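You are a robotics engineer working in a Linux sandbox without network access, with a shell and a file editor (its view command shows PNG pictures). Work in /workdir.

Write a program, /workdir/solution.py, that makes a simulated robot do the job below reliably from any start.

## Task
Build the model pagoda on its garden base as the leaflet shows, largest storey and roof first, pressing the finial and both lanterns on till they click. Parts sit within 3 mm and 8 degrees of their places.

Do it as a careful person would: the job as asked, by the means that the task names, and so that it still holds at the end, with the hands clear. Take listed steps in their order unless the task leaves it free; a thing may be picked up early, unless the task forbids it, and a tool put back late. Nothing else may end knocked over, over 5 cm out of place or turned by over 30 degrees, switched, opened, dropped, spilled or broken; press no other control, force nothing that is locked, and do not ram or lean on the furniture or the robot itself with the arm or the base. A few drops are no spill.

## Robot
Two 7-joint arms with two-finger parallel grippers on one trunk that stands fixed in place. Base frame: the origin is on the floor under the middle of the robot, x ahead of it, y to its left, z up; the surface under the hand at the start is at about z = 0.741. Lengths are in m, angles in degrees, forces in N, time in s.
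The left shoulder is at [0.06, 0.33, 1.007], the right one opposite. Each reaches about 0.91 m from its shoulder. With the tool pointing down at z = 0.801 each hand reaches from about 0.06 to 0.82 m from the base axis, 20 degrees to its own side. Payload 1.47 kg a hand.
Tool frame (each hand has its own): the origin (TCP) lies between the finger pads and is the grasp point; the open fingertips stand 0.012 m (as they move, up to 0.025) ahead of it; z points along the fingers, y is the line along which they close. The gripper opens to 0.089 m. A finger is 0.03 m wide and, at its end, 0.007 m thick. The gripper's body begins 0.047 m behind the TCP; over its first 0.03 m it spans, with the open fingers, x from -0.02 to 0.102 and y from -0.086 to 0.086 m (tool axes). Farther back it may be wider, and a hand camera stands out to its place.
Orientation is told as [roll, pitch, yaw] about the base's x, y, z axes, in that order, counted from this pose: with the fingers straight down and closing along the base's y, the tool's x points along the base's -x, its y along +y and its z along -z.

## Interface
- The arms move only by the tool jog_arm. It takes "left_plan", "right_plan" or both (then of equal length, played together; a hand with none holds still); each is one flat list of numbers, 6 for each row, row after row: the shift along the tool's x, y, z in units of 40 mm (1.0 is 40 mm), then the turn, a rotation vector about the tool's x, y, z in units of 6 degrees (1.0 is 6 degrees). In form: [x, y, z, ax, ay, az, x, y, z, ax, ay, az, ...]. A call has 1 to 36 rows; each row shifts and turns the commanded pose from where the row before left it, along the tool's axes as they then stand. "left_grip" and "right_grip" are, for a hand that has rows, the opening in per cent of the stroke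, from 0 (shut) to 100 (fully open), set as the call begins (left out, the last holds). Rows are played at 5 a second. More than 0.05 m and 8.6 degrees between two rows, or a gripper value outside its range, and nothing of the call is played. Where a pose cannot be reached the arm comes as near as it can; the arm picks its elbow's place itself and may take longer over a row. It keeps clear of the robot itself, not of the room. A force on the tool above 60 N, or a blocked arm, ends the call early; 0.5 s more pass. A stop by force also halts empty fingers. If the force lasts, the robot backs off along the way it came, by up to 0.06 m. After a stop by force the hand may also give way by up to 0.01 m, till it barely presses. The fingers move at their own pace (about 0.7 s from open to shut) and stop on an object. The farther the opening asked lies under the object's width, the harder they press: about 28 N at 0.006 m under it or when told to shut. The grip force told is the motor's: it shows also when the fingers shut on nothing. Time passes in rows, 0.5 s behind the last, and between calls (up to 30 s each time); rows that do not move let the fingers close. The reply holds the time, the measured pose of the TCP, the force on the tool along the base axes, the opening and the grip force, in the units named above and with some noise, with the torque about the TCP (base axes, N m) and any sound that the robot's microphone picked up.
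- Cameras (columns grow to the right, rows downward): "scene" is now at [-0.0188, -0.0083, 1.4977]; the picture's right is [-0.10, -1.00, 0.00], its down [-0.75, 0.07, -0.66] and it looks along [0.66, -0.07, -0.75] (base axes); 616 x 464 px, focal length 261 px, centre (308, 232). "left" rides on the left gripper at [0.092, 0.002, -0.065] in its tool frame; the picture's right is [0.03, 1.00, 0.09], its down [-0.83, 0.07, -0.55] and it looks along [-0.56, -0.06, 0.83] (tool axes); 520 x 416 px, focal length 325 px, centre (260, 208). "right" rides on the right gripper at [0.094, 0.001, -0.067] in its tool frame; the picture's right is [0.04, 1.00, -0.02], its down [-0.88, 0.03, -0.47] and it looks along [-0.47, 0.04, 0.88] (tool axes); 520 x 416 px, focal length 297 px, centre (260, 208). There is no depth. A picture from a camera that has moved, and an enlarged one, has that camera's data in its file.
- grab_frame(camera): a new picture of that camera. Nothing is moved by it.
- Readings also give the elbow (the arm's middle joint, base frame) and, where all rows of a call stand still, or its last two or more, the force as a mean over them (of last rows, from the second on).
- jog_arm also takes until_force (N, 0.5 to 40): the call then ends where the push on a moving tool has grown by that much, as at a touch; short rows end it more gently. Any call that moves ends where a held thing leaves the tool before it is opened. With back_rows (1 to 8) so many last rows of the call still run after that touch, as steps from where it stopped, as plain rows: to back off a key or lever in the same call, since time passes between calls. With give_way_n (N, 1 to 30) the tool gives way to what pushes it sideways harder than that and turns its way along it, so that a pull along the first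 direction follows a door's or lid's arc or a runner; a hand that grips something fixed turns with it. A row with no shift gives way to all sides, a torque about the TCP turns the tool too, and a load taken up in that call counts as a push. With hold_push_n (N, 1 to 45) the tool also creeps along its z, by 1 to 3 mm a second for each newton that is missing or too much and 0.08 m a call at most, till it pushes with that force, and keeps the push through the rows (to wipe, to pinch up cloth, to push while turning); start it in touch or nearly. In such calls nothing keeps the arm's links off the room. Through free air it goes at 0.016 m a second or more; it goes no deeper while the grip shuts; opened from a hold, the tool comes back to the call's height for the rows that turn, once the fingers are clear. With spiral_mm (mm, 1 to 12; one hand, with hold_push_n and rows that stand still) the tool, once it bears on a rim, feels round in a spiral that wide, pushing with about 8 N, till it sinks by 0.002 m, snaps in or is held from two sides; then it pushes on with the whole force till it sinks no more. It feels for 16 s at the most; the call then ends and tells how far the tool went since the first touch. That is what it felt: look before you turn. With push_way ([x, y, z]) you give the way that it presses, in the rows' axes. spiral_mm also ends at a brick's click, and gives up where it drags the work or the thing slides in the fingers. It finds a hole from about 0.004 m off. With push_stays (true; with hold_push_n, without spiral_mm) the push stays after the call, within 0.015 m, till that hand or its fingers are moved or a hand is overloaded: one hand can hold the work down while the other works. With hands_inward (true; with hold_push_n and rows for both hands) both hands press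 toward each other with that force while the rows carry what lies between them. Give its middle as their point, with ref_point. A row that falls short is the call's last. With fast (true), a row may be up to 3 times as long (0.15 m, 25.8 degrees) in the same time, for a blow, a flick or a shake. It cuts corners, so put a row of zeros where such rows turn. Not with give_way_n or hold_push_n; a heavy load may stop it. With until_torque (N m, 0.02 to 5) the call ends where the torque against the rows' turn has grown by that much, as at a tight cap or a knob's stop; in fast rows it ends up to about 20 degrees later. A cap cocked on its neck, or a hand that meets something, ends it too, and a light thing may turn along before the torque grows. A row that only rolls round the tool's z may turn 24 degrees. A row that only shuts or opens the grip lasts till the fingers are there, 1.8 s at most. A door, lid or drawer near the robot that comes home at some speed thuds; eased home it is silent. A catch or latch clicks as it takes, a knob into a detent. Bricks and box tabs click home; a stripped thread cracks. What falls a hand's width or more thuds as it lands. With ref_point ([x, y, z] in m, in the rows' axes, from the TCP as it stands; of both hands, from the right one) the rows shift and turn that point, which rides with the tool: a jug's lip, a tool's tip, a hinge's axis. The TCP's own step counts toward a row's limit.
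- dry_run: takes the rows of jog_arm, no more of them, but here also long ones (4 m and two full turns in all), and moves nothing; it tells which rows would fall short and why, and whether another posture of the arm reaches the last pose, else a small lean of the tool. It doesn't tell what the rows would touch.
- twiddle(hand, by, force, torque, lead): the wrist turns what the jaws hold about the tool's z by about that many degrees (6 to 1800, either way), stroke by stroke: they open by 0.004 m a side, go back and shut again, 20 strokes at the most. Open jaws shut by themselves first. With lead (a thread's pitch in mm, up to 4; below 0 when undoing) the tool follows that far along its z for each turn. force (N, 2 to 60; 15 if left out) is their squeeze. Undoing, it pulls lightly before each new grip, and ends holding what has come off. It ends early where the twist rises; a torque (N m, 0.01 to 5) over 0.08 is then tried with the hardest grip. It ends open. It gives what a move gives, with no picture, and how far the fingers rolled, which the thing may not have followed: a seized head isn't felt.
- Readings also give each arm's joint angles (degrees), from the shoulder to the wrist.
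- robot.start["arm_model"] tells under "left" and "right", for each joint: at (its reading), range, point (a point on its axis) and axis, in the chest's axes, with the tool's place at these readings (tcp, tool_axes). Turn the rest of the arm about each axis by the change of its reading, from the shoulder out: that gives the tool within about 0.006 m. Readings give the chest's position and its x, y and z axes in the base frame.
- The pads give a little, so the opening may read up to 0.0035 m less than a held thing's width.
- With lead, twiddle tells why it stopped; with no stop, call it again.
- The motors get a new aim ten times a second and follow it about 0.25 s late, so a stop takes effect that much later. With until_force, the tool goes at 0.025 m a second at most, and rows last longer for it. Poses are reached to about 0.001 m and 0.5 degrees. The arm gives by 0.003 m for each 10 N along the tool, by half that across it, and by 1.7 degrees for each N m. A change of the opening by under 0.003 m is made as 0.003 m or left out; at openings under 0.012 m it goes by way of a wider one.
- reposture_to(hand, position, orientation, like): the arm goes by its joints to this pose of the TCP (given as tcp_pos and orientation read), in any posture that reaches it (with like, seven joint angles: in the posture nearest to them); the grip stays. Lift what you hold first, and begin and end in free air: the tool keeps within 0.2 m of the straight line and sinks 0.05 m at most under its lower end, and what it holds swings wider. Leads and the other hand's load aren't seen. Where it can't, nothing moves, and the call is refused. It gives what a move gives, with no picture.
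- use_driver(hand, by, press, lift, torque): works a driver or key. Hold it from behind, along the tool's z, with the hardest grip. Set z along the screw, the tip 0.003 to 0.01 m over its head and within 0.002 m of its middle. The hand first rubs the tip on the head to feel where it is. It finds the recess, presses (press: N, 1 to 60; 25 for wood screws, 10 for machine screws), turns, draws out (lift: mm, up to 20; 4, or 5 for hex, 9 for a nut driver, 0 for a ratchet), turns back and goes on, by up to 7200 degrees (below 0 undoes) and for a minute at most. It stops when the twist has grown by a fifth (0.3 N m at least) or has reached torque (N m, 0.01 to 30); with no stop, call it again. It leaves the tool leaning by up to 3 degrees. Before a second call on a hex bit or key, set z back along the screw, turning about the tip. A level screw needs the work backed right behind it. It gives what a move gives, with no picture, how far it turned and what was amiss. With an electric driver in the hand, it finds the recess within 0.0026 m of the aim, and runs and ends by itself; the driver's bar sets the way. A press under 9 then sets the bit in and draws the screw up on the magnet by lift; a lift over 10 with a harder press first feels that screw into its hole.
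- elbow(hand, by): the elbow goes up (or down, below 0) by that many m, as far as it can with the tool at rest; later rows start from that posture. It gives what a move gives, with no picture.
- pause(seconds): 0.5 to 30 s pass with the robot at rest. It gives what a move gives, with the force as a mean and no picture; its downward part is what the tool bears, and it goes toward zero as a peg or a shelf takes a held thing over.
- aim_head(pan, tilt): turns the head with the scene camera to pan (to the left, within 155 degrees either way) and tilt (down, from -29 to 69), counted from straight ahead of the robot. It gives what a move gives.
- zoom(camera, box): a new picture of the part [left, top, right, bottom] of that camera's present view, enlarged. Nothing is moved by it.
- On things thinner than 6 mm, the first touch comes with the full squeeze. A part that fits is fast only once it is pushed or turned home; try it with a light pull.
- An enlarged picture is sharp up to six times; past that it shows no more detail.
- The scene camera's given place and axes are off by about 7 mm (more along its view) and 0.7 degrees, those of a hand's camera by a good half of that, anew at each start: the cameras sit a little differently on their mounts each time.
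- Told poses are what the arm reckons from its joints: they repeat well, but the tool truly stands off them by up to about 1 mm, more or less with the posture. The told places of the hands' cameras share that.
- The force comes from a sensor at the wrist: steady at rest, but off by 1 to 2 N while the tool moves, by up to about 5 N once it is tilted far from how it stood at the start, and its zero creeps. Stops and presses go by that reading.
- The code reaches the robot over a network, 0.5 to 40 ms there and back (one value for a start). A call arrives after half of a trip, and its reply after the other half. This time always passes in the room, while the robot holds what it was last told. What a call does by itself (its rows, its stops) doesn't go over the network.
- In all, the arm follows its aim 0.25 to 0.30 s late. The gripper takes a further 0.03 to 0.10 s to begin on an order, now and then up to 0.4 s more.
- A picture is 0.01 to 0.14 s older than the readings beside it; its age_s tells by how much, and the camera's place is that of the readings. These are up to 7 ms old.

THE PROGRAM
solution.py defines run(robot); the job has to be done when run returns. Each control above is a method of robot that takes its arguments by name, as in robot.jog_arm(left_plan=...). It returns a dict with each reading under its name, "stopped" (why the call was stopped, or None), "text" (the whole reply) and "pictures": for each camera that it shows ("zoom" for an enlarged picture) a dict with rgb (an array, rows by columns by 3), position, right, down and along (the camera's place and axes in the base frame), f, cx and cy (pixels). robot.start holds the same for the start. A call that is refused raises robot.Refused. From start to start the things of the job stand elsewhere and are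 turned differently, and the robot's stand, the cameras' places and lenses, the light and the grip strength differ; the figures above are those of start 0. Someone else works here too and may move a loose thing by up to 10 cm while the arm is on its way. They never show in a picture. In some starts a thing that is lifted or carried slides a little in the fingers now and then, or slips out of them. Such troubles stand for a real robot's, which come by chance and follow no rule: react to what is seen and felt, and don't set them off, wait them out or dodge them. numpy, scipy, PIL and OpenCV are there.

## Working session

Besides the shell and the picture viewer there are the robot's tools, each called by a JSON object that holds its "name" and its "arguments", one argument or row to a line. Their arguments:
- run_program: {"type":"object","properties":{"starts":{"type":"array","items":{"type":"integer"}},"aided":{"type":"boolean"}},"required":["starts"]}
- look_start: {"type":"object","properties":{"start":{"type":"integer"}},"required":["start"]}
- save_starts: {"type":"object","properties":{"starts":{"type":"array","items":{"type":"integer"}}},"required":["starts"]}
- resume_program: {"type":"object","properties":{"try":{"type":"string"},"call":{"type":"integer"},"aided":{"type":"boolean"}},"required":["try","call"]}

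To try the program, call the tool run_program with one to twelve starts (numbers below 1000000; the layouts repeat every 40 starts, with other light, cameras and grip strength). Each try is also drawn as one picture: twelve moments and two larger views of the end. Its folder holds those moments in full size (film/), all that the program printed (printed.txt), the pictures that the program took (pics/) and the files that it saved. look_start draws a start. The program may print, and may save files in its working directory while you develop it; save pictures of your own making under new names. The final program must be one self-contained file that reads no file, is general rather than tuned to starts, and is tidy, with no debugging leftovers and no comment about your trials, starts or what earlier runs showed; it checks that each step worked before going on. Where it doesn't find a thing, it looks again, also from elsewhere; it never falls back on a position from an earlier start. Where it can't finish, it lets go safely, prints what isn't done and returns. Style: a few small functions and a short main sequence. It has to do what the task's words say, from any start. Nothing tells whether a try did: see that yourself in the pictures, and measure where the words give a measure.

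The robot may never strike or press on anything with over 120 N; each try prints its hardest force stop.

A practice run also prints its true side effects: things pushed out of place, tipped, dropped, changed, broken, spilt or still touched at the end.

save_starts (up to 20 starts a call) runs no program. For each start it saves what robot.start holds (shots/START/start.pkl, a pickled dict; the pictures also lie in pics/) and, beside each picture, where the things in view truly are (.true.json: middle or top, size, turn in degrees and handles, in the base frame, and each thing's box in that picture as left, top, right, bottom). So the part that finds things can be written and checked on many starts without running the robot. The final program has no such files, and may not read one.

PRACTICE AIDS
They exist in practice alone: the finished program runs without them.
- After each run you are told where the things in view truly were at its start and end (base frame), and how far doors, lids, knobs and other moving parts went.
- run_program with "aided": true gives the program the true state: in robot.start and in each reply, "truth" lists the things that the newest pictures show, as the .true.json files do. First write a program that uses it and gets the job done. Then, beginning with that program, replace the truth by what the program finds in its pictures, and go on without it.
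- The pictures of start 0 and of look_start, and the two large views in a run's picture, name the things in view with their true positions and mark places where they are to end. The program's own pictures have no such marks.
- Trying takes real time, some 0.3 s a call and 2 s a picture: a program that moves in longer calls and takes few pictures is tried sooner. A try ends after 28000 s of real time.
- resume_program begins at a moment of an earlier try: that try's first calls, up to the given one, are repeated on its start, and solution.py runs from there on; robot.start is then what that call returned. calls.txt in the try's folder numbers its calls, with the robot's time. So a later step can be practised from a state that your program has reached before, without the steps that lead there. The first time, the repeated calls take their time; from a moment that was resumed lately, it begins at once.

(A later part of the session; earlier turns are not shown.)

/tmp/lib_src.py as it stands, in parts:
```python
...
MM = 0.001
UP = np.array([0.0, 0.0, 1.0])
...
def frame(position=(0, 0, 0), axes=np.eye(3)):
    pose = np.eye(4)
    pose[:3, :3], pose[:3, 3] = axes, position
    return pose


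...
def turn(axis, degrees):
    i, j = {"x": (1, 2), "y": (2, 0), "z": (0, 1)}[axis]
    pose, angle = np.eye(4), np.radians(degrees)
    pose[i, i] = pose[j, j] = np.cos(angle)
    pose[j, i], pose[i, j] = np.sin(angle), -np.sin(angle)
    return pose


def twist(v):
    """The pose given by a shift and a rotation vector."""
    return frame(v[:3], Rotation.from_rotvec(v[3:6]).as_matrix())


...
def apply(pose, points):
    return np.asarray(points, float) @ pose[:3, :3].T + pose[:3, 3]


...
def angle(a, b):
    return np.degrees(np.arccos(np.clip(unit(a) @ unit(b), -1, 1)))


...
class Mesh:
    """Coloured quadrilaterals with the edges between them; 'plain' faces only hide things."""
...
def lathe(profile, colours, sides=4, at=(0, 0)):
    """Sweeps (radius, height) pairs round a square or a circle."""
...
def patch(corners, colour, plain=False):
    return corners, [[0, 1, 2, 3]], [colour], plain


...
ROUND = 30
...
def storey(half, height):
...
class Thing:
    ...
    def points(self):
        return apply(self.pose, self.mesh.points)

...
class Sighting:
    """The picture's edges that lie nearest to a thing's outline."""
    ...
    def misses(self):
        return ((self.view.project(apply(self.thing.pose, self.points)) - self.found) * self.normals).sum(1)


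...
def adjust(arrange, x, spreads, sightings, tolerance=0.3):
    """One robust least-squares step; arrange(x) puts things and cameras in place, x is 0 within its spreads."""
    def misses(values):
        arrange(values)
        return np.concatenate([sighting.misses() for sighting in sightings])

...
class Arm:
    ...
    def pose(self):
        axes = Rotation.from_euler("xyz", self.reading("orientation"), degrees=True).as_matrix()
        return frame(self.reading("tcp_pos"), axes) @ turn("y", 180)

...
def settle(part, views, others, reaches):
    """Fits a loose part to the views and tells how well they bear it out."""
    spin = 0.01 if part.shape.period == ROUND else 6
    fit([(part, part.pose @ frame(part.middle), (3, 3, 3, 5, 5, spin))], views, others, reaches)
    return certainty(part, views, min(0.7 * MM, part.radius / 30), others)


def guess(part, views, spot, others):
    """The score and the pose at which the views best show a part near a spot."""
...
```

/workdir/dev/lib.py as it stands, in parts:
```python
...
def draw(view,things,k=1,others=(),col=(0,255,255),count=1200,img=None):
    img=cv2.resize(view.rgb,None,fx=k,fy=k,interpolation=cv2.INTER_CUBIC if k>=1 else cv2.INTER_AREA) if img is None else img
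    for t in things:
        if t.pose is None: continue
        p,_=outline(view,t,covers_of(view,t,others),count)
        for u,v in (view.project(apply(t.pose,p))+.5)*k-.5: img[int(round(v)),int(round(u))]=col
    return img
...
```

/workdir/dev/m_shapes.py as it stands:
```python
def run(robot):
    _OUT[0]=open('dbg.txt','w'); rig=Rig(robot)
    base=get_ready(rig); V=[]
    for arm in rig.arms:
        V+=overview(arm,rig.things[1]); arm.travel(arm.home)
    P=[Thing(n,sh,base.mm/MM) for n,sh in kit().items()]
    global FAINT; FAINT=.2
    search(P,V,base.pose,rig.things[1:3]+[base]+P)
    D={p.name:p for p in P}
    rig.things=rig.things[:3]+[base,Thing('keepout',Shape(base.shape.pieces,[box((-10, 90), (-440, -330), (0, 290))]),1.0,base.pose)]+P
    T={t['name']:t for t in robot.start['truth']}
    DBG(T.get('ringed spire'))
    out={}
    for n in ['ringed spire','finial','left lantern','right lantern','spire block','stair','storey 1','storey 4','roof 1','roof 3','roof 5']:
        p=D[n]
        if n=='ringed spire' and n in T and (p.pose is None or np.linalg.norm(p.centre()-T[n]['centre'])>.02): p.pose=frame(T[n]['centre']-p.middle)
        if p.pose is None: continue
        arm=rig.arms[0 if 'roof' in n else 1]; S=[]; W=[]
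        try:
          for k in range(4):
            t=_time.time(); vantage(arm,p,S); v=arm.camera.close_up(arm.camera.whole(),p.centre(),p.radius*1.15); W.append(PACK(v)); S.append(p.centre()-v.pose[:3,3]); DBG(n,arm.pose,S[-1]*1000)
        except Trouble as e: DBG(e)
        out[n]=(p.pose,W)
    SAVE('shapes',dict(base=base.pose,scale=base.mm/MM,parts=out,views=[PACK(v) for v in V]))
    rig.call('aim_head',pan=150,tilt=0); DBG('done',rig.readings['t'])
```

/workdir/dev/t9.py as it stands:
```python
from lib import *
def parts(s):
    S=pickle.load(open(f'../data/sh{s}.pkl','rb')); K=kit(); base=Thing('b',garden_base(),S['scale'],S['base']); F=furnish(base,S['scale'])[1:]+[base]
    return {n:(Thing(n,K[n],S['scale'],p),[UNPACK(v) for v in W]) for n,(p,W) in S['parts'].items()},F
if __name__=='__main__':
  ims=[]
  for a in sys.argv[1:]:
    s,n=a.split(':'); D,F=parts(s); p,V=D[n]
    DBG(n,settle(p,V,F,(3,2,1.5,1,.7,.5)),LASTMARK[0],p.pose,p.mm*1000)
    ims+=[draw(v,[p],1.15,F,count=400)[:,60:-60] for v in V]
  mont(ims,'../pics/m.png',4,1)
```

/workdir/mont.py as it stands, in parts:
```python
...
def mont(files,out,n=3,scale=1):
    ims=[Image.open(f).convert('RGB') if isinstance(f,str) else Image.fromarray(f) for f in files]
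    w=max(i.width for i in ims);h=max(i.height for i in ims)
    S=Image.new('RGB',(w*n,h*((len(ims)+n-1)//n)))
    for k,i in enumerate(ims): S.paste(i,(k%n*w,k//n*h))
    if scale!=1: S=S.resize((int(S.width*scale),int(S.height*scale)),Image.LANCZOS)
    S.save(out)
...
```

View /workdir/pics/m.png

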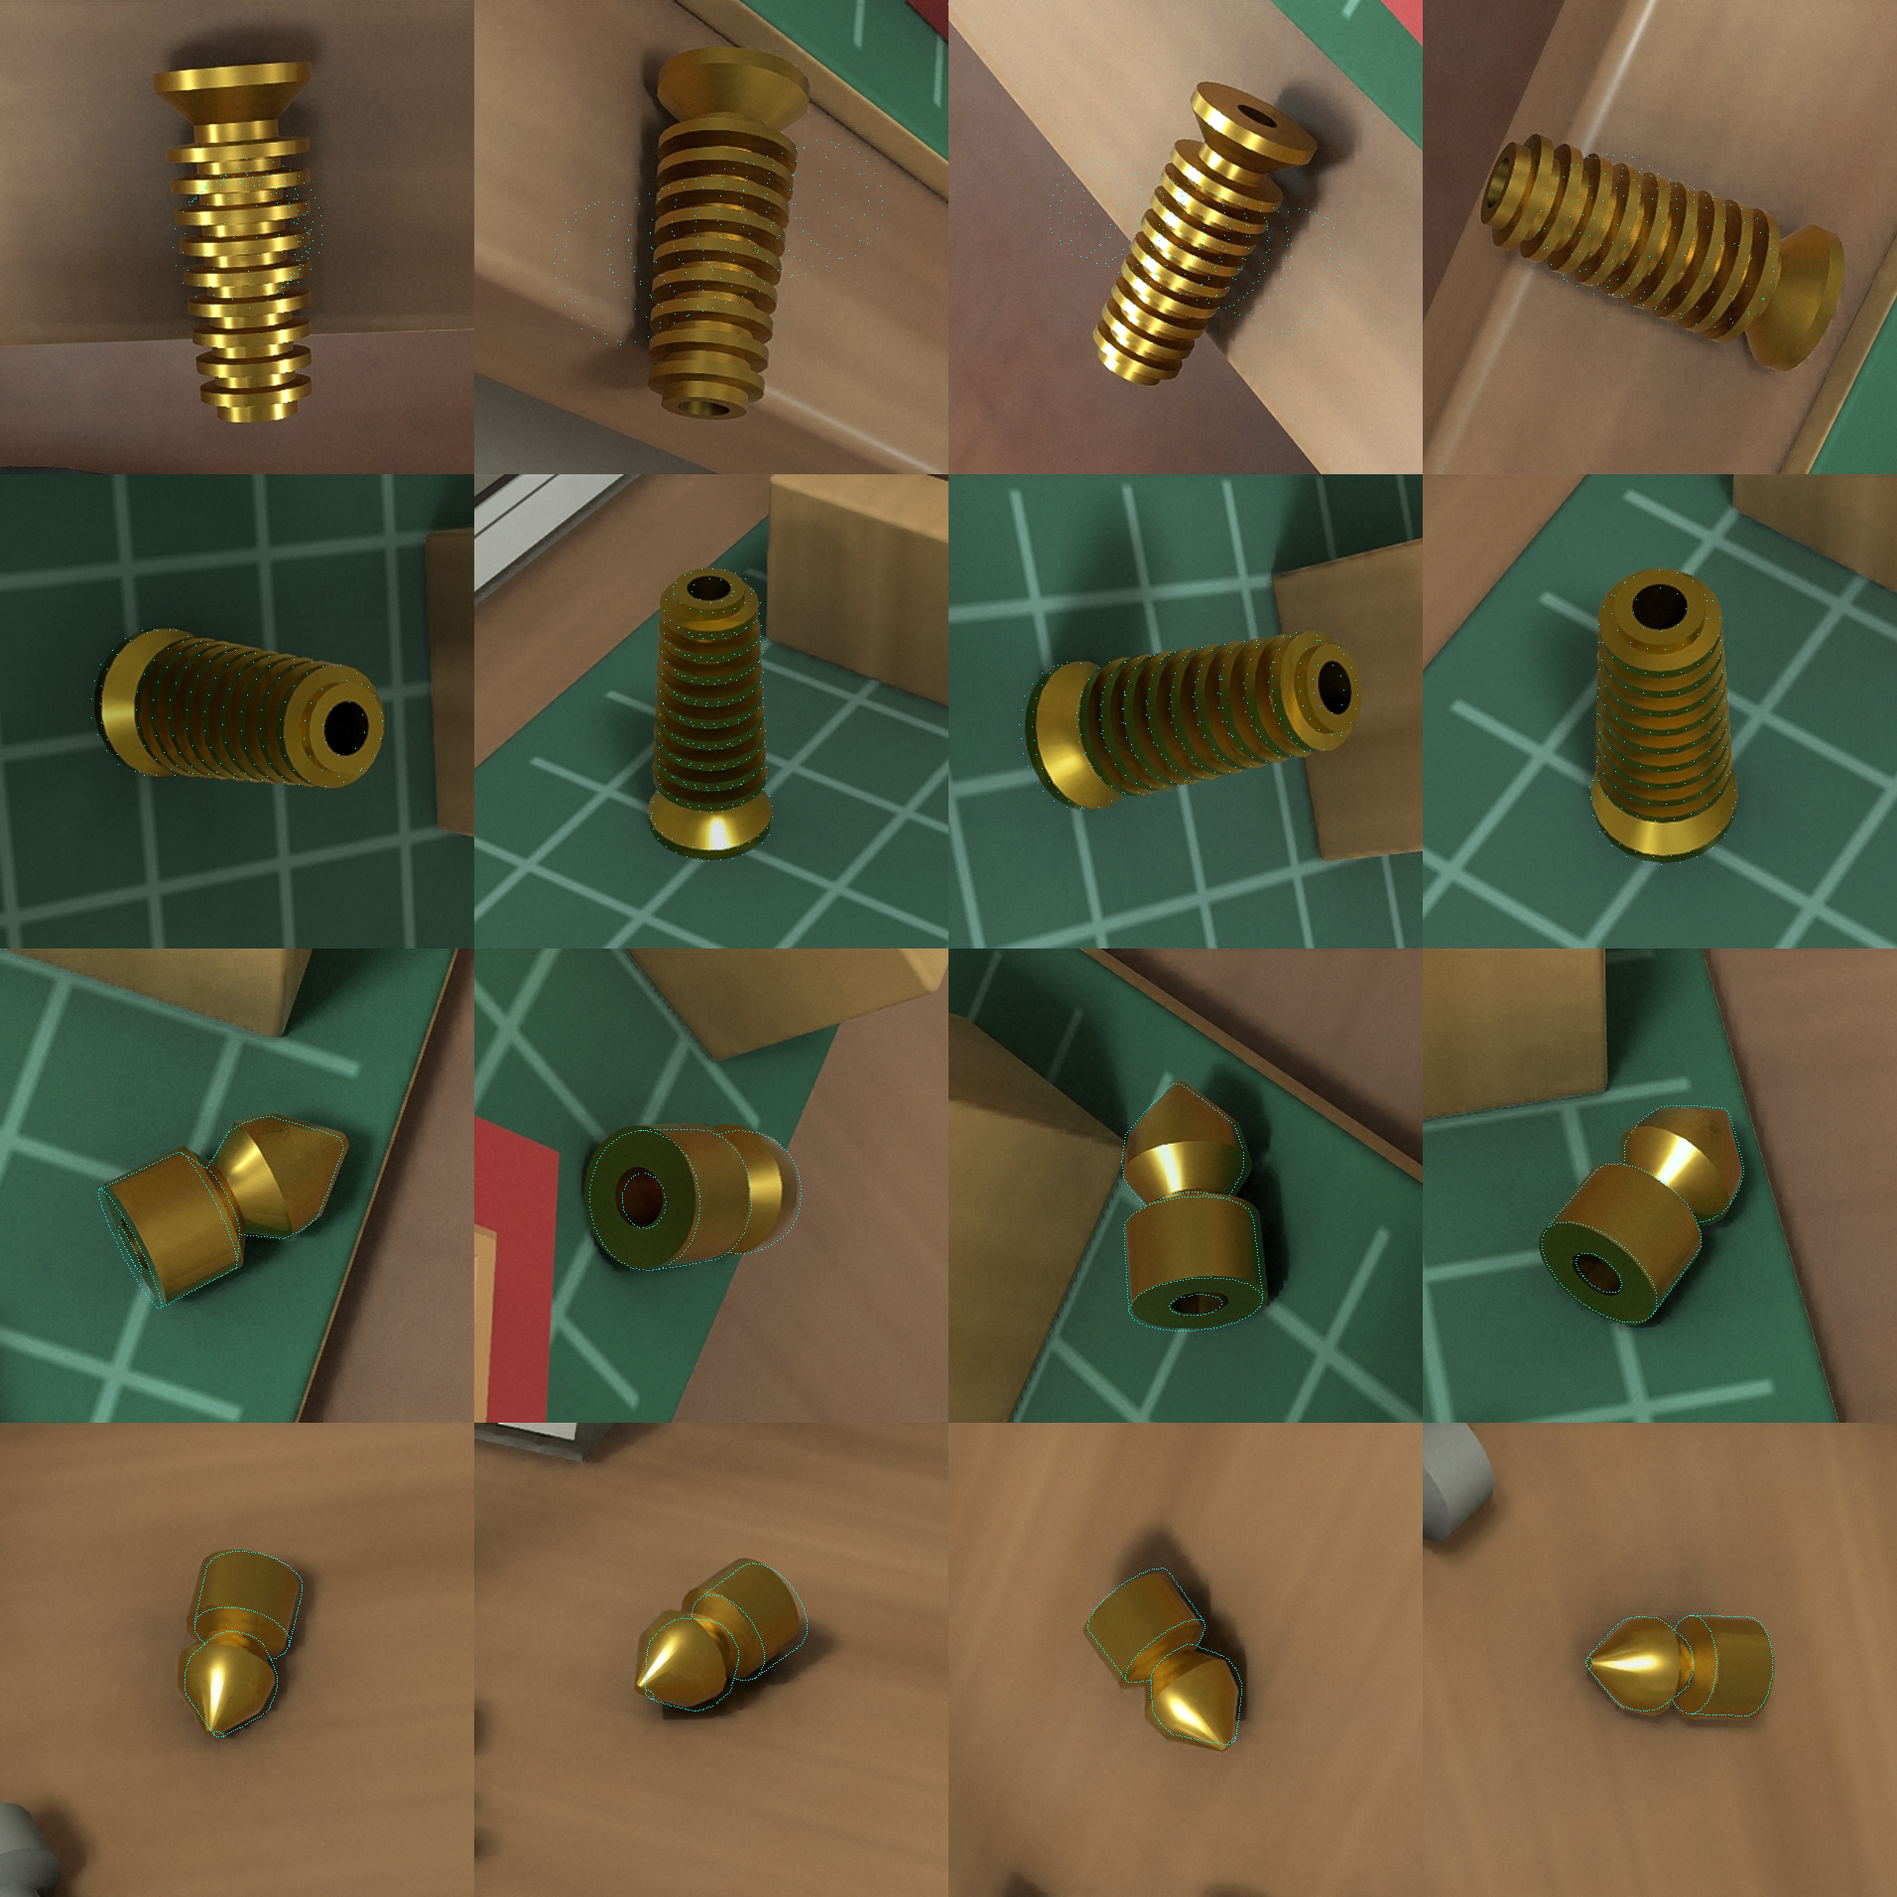

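```bash
cd /workdir/dev && rm ../pics/m.png; python3 t9.py "38:roof 1" "2:roof 5" "38:right lantern" "2:storey 4"
```

```text
   0 roof 1 0.515 [0.58 0.84 0.07] <489.8 311.4 747.7 y3.4 t0.5> 0.984
   0 roof 5 0.512 [0.56 0.84 0.02] <682.0 532.9 749.0 y-3.8 t0.3> 1.025
   1 right lantern 0.423 [0.49 0.86 0.15] <677.7 -350.1 754.9 y100.4 t85.0> 0.984
   1 storey 4 0.513 [0.61 0.82 0.15] <620.1 -191.8 749.0 y14.8 t0.1> 1.025
```

View /workdir/pics/m.png

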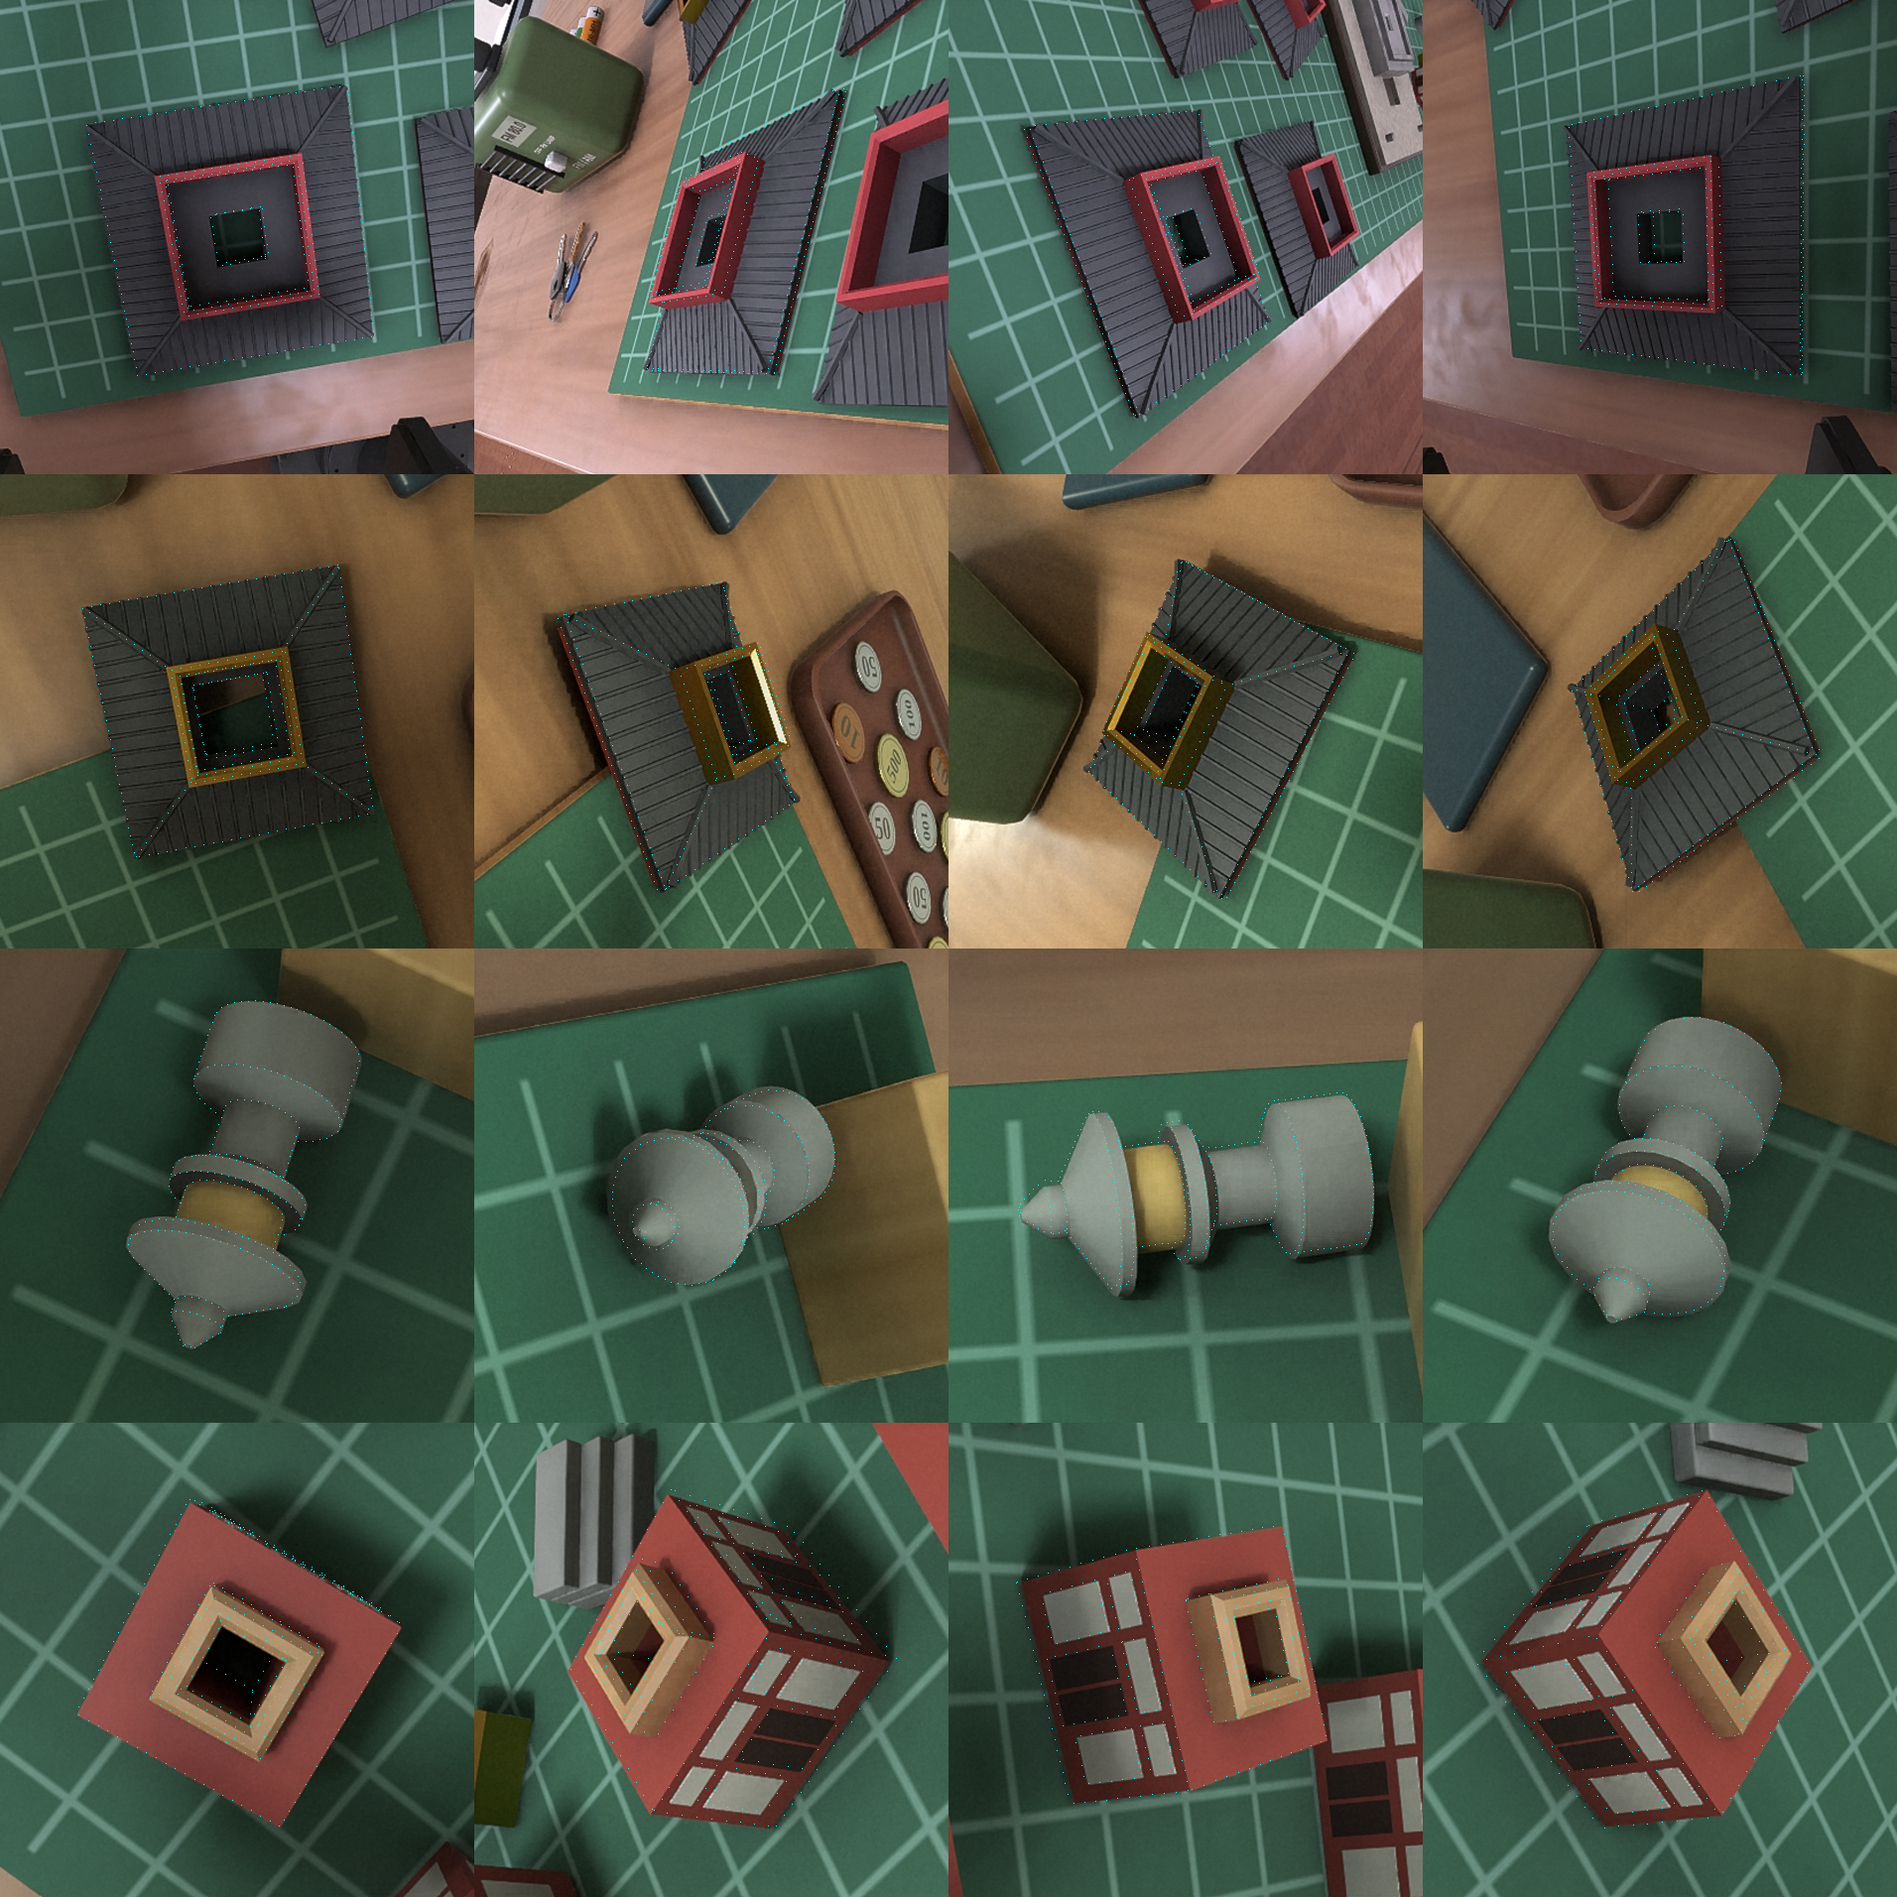

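```bash
cd /workdir/dev && cat > refine.py <<'EOF'
from t9 import *
def refine(make,p0,cases,sig=.7,reaches=(1.5,1,.8,.6,.5,.4,.4,.3)):
    """cases: (thing,views,others,key); make(p,key)->pieces"""
    names=list(p0); v0=np.array([p0[n] for n in names],float); n=len(v0)
    sp=[np.full(n,sig)]
    for t,V,F,key in cases: sp+=[np.r_[[.003]*3,[.03]*2,1e-4 if t.shape.period==ROUND else .03],np.full(3*len(V),.0005)]
    sp=np.concatenate(sp); x=np.zeros(len(sp)); P0=[c[0].pose for c in cases]; E0=[[v.pose for v in c[1]] for c in cases]; SS=[]
    def pts(x,t,key): return np.concatenate([np.array(q[0],float) for q in make(dict(zip(names,v0+x[:n])),key)])*t.mm
    def arrange(x):
        k=n
        for (t,V,F,key),p,E in zip(cases,P0,E0):
            t.pose=p@twist(x[k:k+6]); k+=6; t.now=pts(x,t,key)
            for v,e in zip(V,E): v.pose=frame(x[k:k+3])@e; k+=3
        for s in SS: s.points=s.thing.now[s.e[:,0]]*(1-s.fr)+s.thing.now[s.e[:,1]]*s.fr
    for r in reaches:
        SS.clear()
        for t,V,F,key in cases:
            t.mesh=Mesh(make(dict(zip(names,v0+x[:n])),key),t.mm)
            for v in V:
                s=Sighting(v,t,F,r*MM)
                if not len(s.points): continue
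                a,b=t.mesh.points[t.mesh.edges.T]; d=b-a; fr=np.clip(((s.points[:,None]-a)*d).sum(2)/(d*d).sum(1),0,1)
                j=np.linalg.norm(a+fr[...,None]*d-s.points[:,None],axis=2).argmin(1); s.e=t.mesh.edges[j]; s.fr=fr[np.arange(len(j)),j][:,None]; SS.append(s)
        x=adjust(arrange,x,sp,SS)
    print(' '.join('%s=%.2f'%kv for kv in zip(names,v0+x[:n])),'| clear %.2f miss %.2f'%(np.mean([s.clear.mean() for s in SS]),np.median(np.abs(np.concatenate([s.misses() for s in SS])))))
    print('   ',[('%.1f/%.1f'%((t.pose[2,3]-F[-1].pose[2,3])*1000,angle(t.pose[:3,2],UP))) for t,V,F,key in cases])
    return dict(zip(names,v0+x[:n]))
def cases(names,starts=(38,2)):
    out=[]
    for s in starts:
        D,F=parts(s)
        for n in names:
            if n not in D: continue
            p,V=D[n]
            if n=='ringed spire' and s==38: p.pose=guess(p,V,np.array([.427,-.099,F[-1].pose[2,3]]),F)[1]
            settle(p,V,F,(3,2,1.5,1)); out.append((p,V,F,n))
    return out
if __name__=='__main__':
  def spire(p,key):
    rings=[(a,z+dz) for r,z in np.linspace((p['r0'],p['z0']),(p['r1'],p['z1']),9) for a,dz in ((p['core'],0),(r,0),(r,p['th']),(p['core'],p['th']))]
    return [lathe([(p['h0'],0),(p['R'],0),(p['R'],p['a']),(p['core'],p['b']),*rings,(p['core'],p['H']),(p['h1'],p['H']),(p['h1'],1),(p['h0'],0)],'gold',20)]
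  C=cases(['ringed spire']); refine(spire,dict(r0=7.8,z0=8,r1=6.1,z1=34.6,core=4.6,th=1.5,h0=3.1,h1=2.8,R=8.6,a=1.9,b=5.8,H=38),C)
  ims=[draw(v,[c[0]],1.15,c[2],count=1000)[:,60:-60] for c in C for v in c[1][:2]]
  def rf(p,key):
    k=key[-1]; e,r=p['e'+k],p['r'+k]
    return [lathe([(p['hole'],0),(e-p['u'],0),(e-p['u'],p['z0']),(e,p['z1']),(r,p['j']),(r,p['H']),(r-p['w1'],p['H']),(r-p['w2'],p['H']-p['c']),(r-p['w2'],p['f']),(p['hole'],p['f']),(p['hole'],0)],['any','red','any','slate','red','red','red','red','slate','any'])]
  C=cases(['roof 1','roof 3','roof 5']); refine(rf,dict(e1=49.7,e3=42,e5=34.3,r1=25,r3=20.35,r5=14.05,hole=9.7,u=.3,z0=1.5,z1=3,j=13.1,H=20,w1=1.,w2=2.2,c=1.2,f=11),C)
  ims+=[draw(v,[c[0]],1.7,c[2],count=700)[115:-115,203:-203] for c in C[-2:] for v in c[1][1:3]]
  mont(ims,'../pics/m.png',4,1)
  def prof(pr,sides=20):
    return (lambda p,key:[lathe([(p['r%d'%i] if r else 0,p['z%d'%i] if z else 0) for i,(r,z) in enumerate(pr)],'gold',sides)]),{k+str(i):v for i,rz in enumerate(pr) for k,v in zip('rz',rz)}
  refine(*prof([(2.6, 0), (6.6, 0), (6.45, 8.65), (3.6, 10.5), (6.0, 14.4), (5.7, 18.3), (3.2, 21.25),(0.7, 24), (0, 24)]),cases(['finial']))
  refine(*prof([(4, 0), (10.75, 0), (11.55, 0.8), (11.55, 11.5), (2.87, 11.5), (2.87, 1.1)],4),cases(['spire block']))
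  refine(lambda p,key:storey(p['w'+key[-1]],p['h'+key[-1]]).pieces,dict(w1=24.95,h1=32.3,w4=17.85,h4=25.8),cases(['storey 1','storey 4']))
EOF
rm ../pics/m.png; python3 refine.py
```

```text
r0=7.85 z0=8.01 r1=6.32 z1=34.89 core=4.51 th=1.43 h0=2.85 h1=2.75 R=8.63 a=1.91 b=5.73 H=38.43 | clear 0.77 miss 0.25
    ['0.2/92.1', '1.0/0.2']
e1=49.86 e3=42.19 e5=34.53 r1=26.06 r3=21.26 r5=15.03 hole=9.68 u=0.07 z0=2.56 z1=2.66 j=12.96 H=19.46 w1=1.88 w2=3.01 c=1.36 f=10.81 | clear 0.78 miss 0.16
    ['0.8/0.1', '0.9/0.1', '0.8/0.1', '0.5/0.1', '0.6/0.1', '0.6/0.0']
r0=2.83 z0=0.00 r1=6.71 z1=0.00 r2=6.71 z2=8.68 r3=3.82 z3=10.57 r4=6.51 z4=14.42 r5=5.73 z5=18.27 r6=3.18 z6=21.24 r7=0.70 z7=24.00 r8=0.00 z8=24.00 | clear 0.80 miss 0.18
    ['7.1/91.8', '0.2/91.6']
r0=4.00 z0=0.00 r1=10.99 z1=0.00 r2=11.48 z2=1.07 r3=11.53 z3=11.86 r4=2.79 z4=11.93 r5=2.88 z5=0.97 | clear 0.90 miss 0.10
    ['0.1/0.1', '0.6/0.1']
w1=25.00 h1=31.92 w4=17.79 h4=25.23 | clear 0.86 miss 0.20
    ['0.9/0.0', '0.7/0.1', '1.2/0.1', '1.7/0.1']
```

View /workdir/pics/m.png

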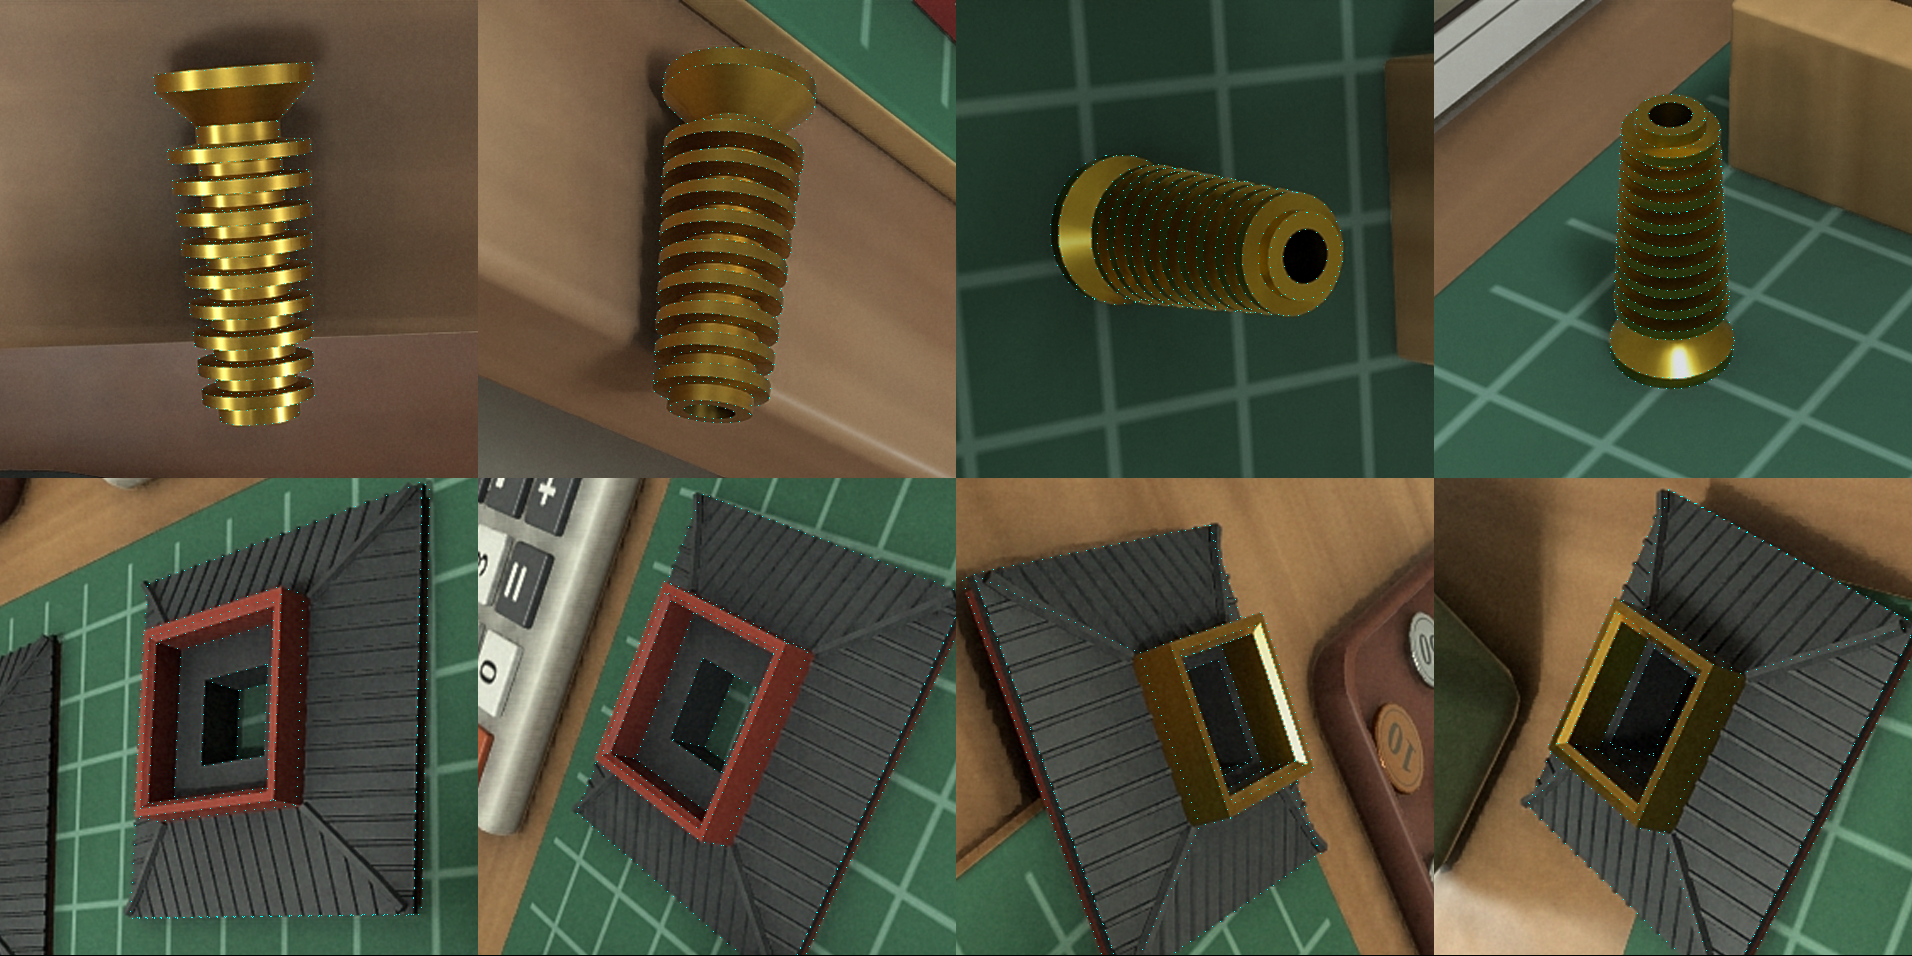

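```bash
cd /workdir/dev && cat > r2.py <<'EOF'
from refine import *
def st(p,key):
    half,height=(24.96,32.64) if key[-1]=='1' else (17.76,25.92); top=height+p['sp']; k=key[-1]
    walls = lathe([(5.25, 0), (half-1, 0),(half,p['ch']), (half, height), (p['so'], height), (p['so'], top - p['c1']), (p['so']-p['c1'], top),(p['si']+p['c2'], top), (p['si'], top - p['c2']), (p['si'], height)], "orange")
    a,b,c,d,e,f,g,h,i=[p[q+k]*.04 for q in 'abcdefghi']
    panels = [(a,b,c,d), (-b,-a,c,d), (-e,e,f,g),(a,b,h,i), (-b,-a,h,i), (-e,e,h,i)]
    return [walls]+[patch(apply(turn("z", side), np.array([(1, a, c), (1, b, c), (1, b, d), (1, a, d)])* (half + p['out'], half, height)), 'any') for a, b, c, d in panels for side in range(0, 360, 90)]
p0=dict(sp=5.8,ch=1,so=9.3,si=5.25,c_1=0,out=.1); p0['c2']=1.2
for k in '14': p0.update({q+k:v/.04 for q,v in zip('abcdefghi',(.41,.84,.18,.66,.3,.1,.65,.74,.93))})
import re,inspect
src=inspect.getsource(st).replace("p['c1']","p['cc']"); exec(src); p0['cc']=1.2
r=refine(st,p0,cases(['storey 1','storey 4'])); print([[round(float(r[q+k]*.04),3) for q in 'abcdefghi'] for k in '14'])
def sr(p,key):
    side = [(10.56, 0), (-10.56, 0), (-10.56, p['z1']), (p['x1'], p['z1']), (p['x1'], p['z2']), (p['x2'], p['z2']), (p['x2'], p['z3']), (10.56, p['z3'])]; w=p['w']
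    steps = ([(x, y, z) for x, z in side for y in (-w,w)],[[i + 1, i, (i + 2) % 16, (i + 3) % 16] for i in range(0, 16, 2)], ["stone"] * 8, False)
    return [steps]+[patch([(a, w * s, 0), (b, w * s, 0), (b, w * s, z), (a, w * s, z)][::-s], "stone", True) for s in (-1, 1) for (a, z), (b, _) in zip(side[2::2], side[3::2])]
refine(sr,dict(z1=5.65,z2=9.45,z3=13.25,x1=-5.2,x2=.1,w=14.4),cases(['stair']))
pr=[(2.9, 0), (8.55, 0), (8.55, 7.9), (4.3, 9.8), (4.3, 16.55), (7.6, 18.45), (7.6, 20.4), (5.6, 20.4),(5.6, 27.1), (9.5, 27.1), (9.7, 28.5), (2.7, 32.9), (3.0, 34.7), (0.6, 37.6), (0, 37.6)]
refine((lambda p,key:[lathe([(p['r%d'%i] if r else 0,p['z%d'%i] if z else 0) for i,(r,z) in enumerate(pr)],'gold',20)]),{k+str(i):v for i,rz in enumerate(pr) for k,v in zip('rz',rz)},cases(['left lantern','right lantern']))
EOF
python3 r2.py
```

```text
sp=5.95 ch=0.77 so=9.35 si=5.27 c_1=0.00 out=0.08 c2=1.20 a1=10.36 b1=21.08 c1=4.85 d1=16.68 e1=7.51 f1=2.97 g1=16.49 h1=18.84 i1=23.18 a4=10.34 b4=21.09 c4=4.82 d4=16.71 e4=7.54 f4=2.94 g4=16.50 h4=18.79 i4=23.19 cc=1.19 | clear 0.87 miss 0.16
    ['0.3/0.0', '0.1/0.1', '0.5/0.1', '0.9/0.1']
[[0.414, 0.843, 0.194, 0.667, 0.301, 0.119, 0.66, 0.753, 0.927], [0.413, 0.844, 0.193, 0.668, 0.302, 0.118, 0.66, 0.752, 0.928]]
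z1=4.73 z2=8.73 z3=12.57 x1=-5.23 x2=0.04 w=14.35 | clear 0.85 miss 0.32
    ['0.7/0.2', '1.3/0.2']
r0=3.19 z0=0.00 r1=8.65 z1=0.00 r2=8.69 z2=7.74 r3=4.33 z3=9.67 r4=4.33 z4=16.34 r5=7.67 z5=18.23 r6=7.67 z6=20.24 r7=5.77 z7=20.44 r8=5.80 z8=26.68 r9=10.05 z9=26.83 r10=10.09 z10=28.35 r11=2.88 z11=32.66 r12=2.92 z12=34.52 r13=0.55 z13=37.48 r14=0.00 z14=37.53 | clear 0.73 miss 0.20
    ['0.1/0.1', '8.1/85.8', '9.3/85.7', '1.4/85.8']
```

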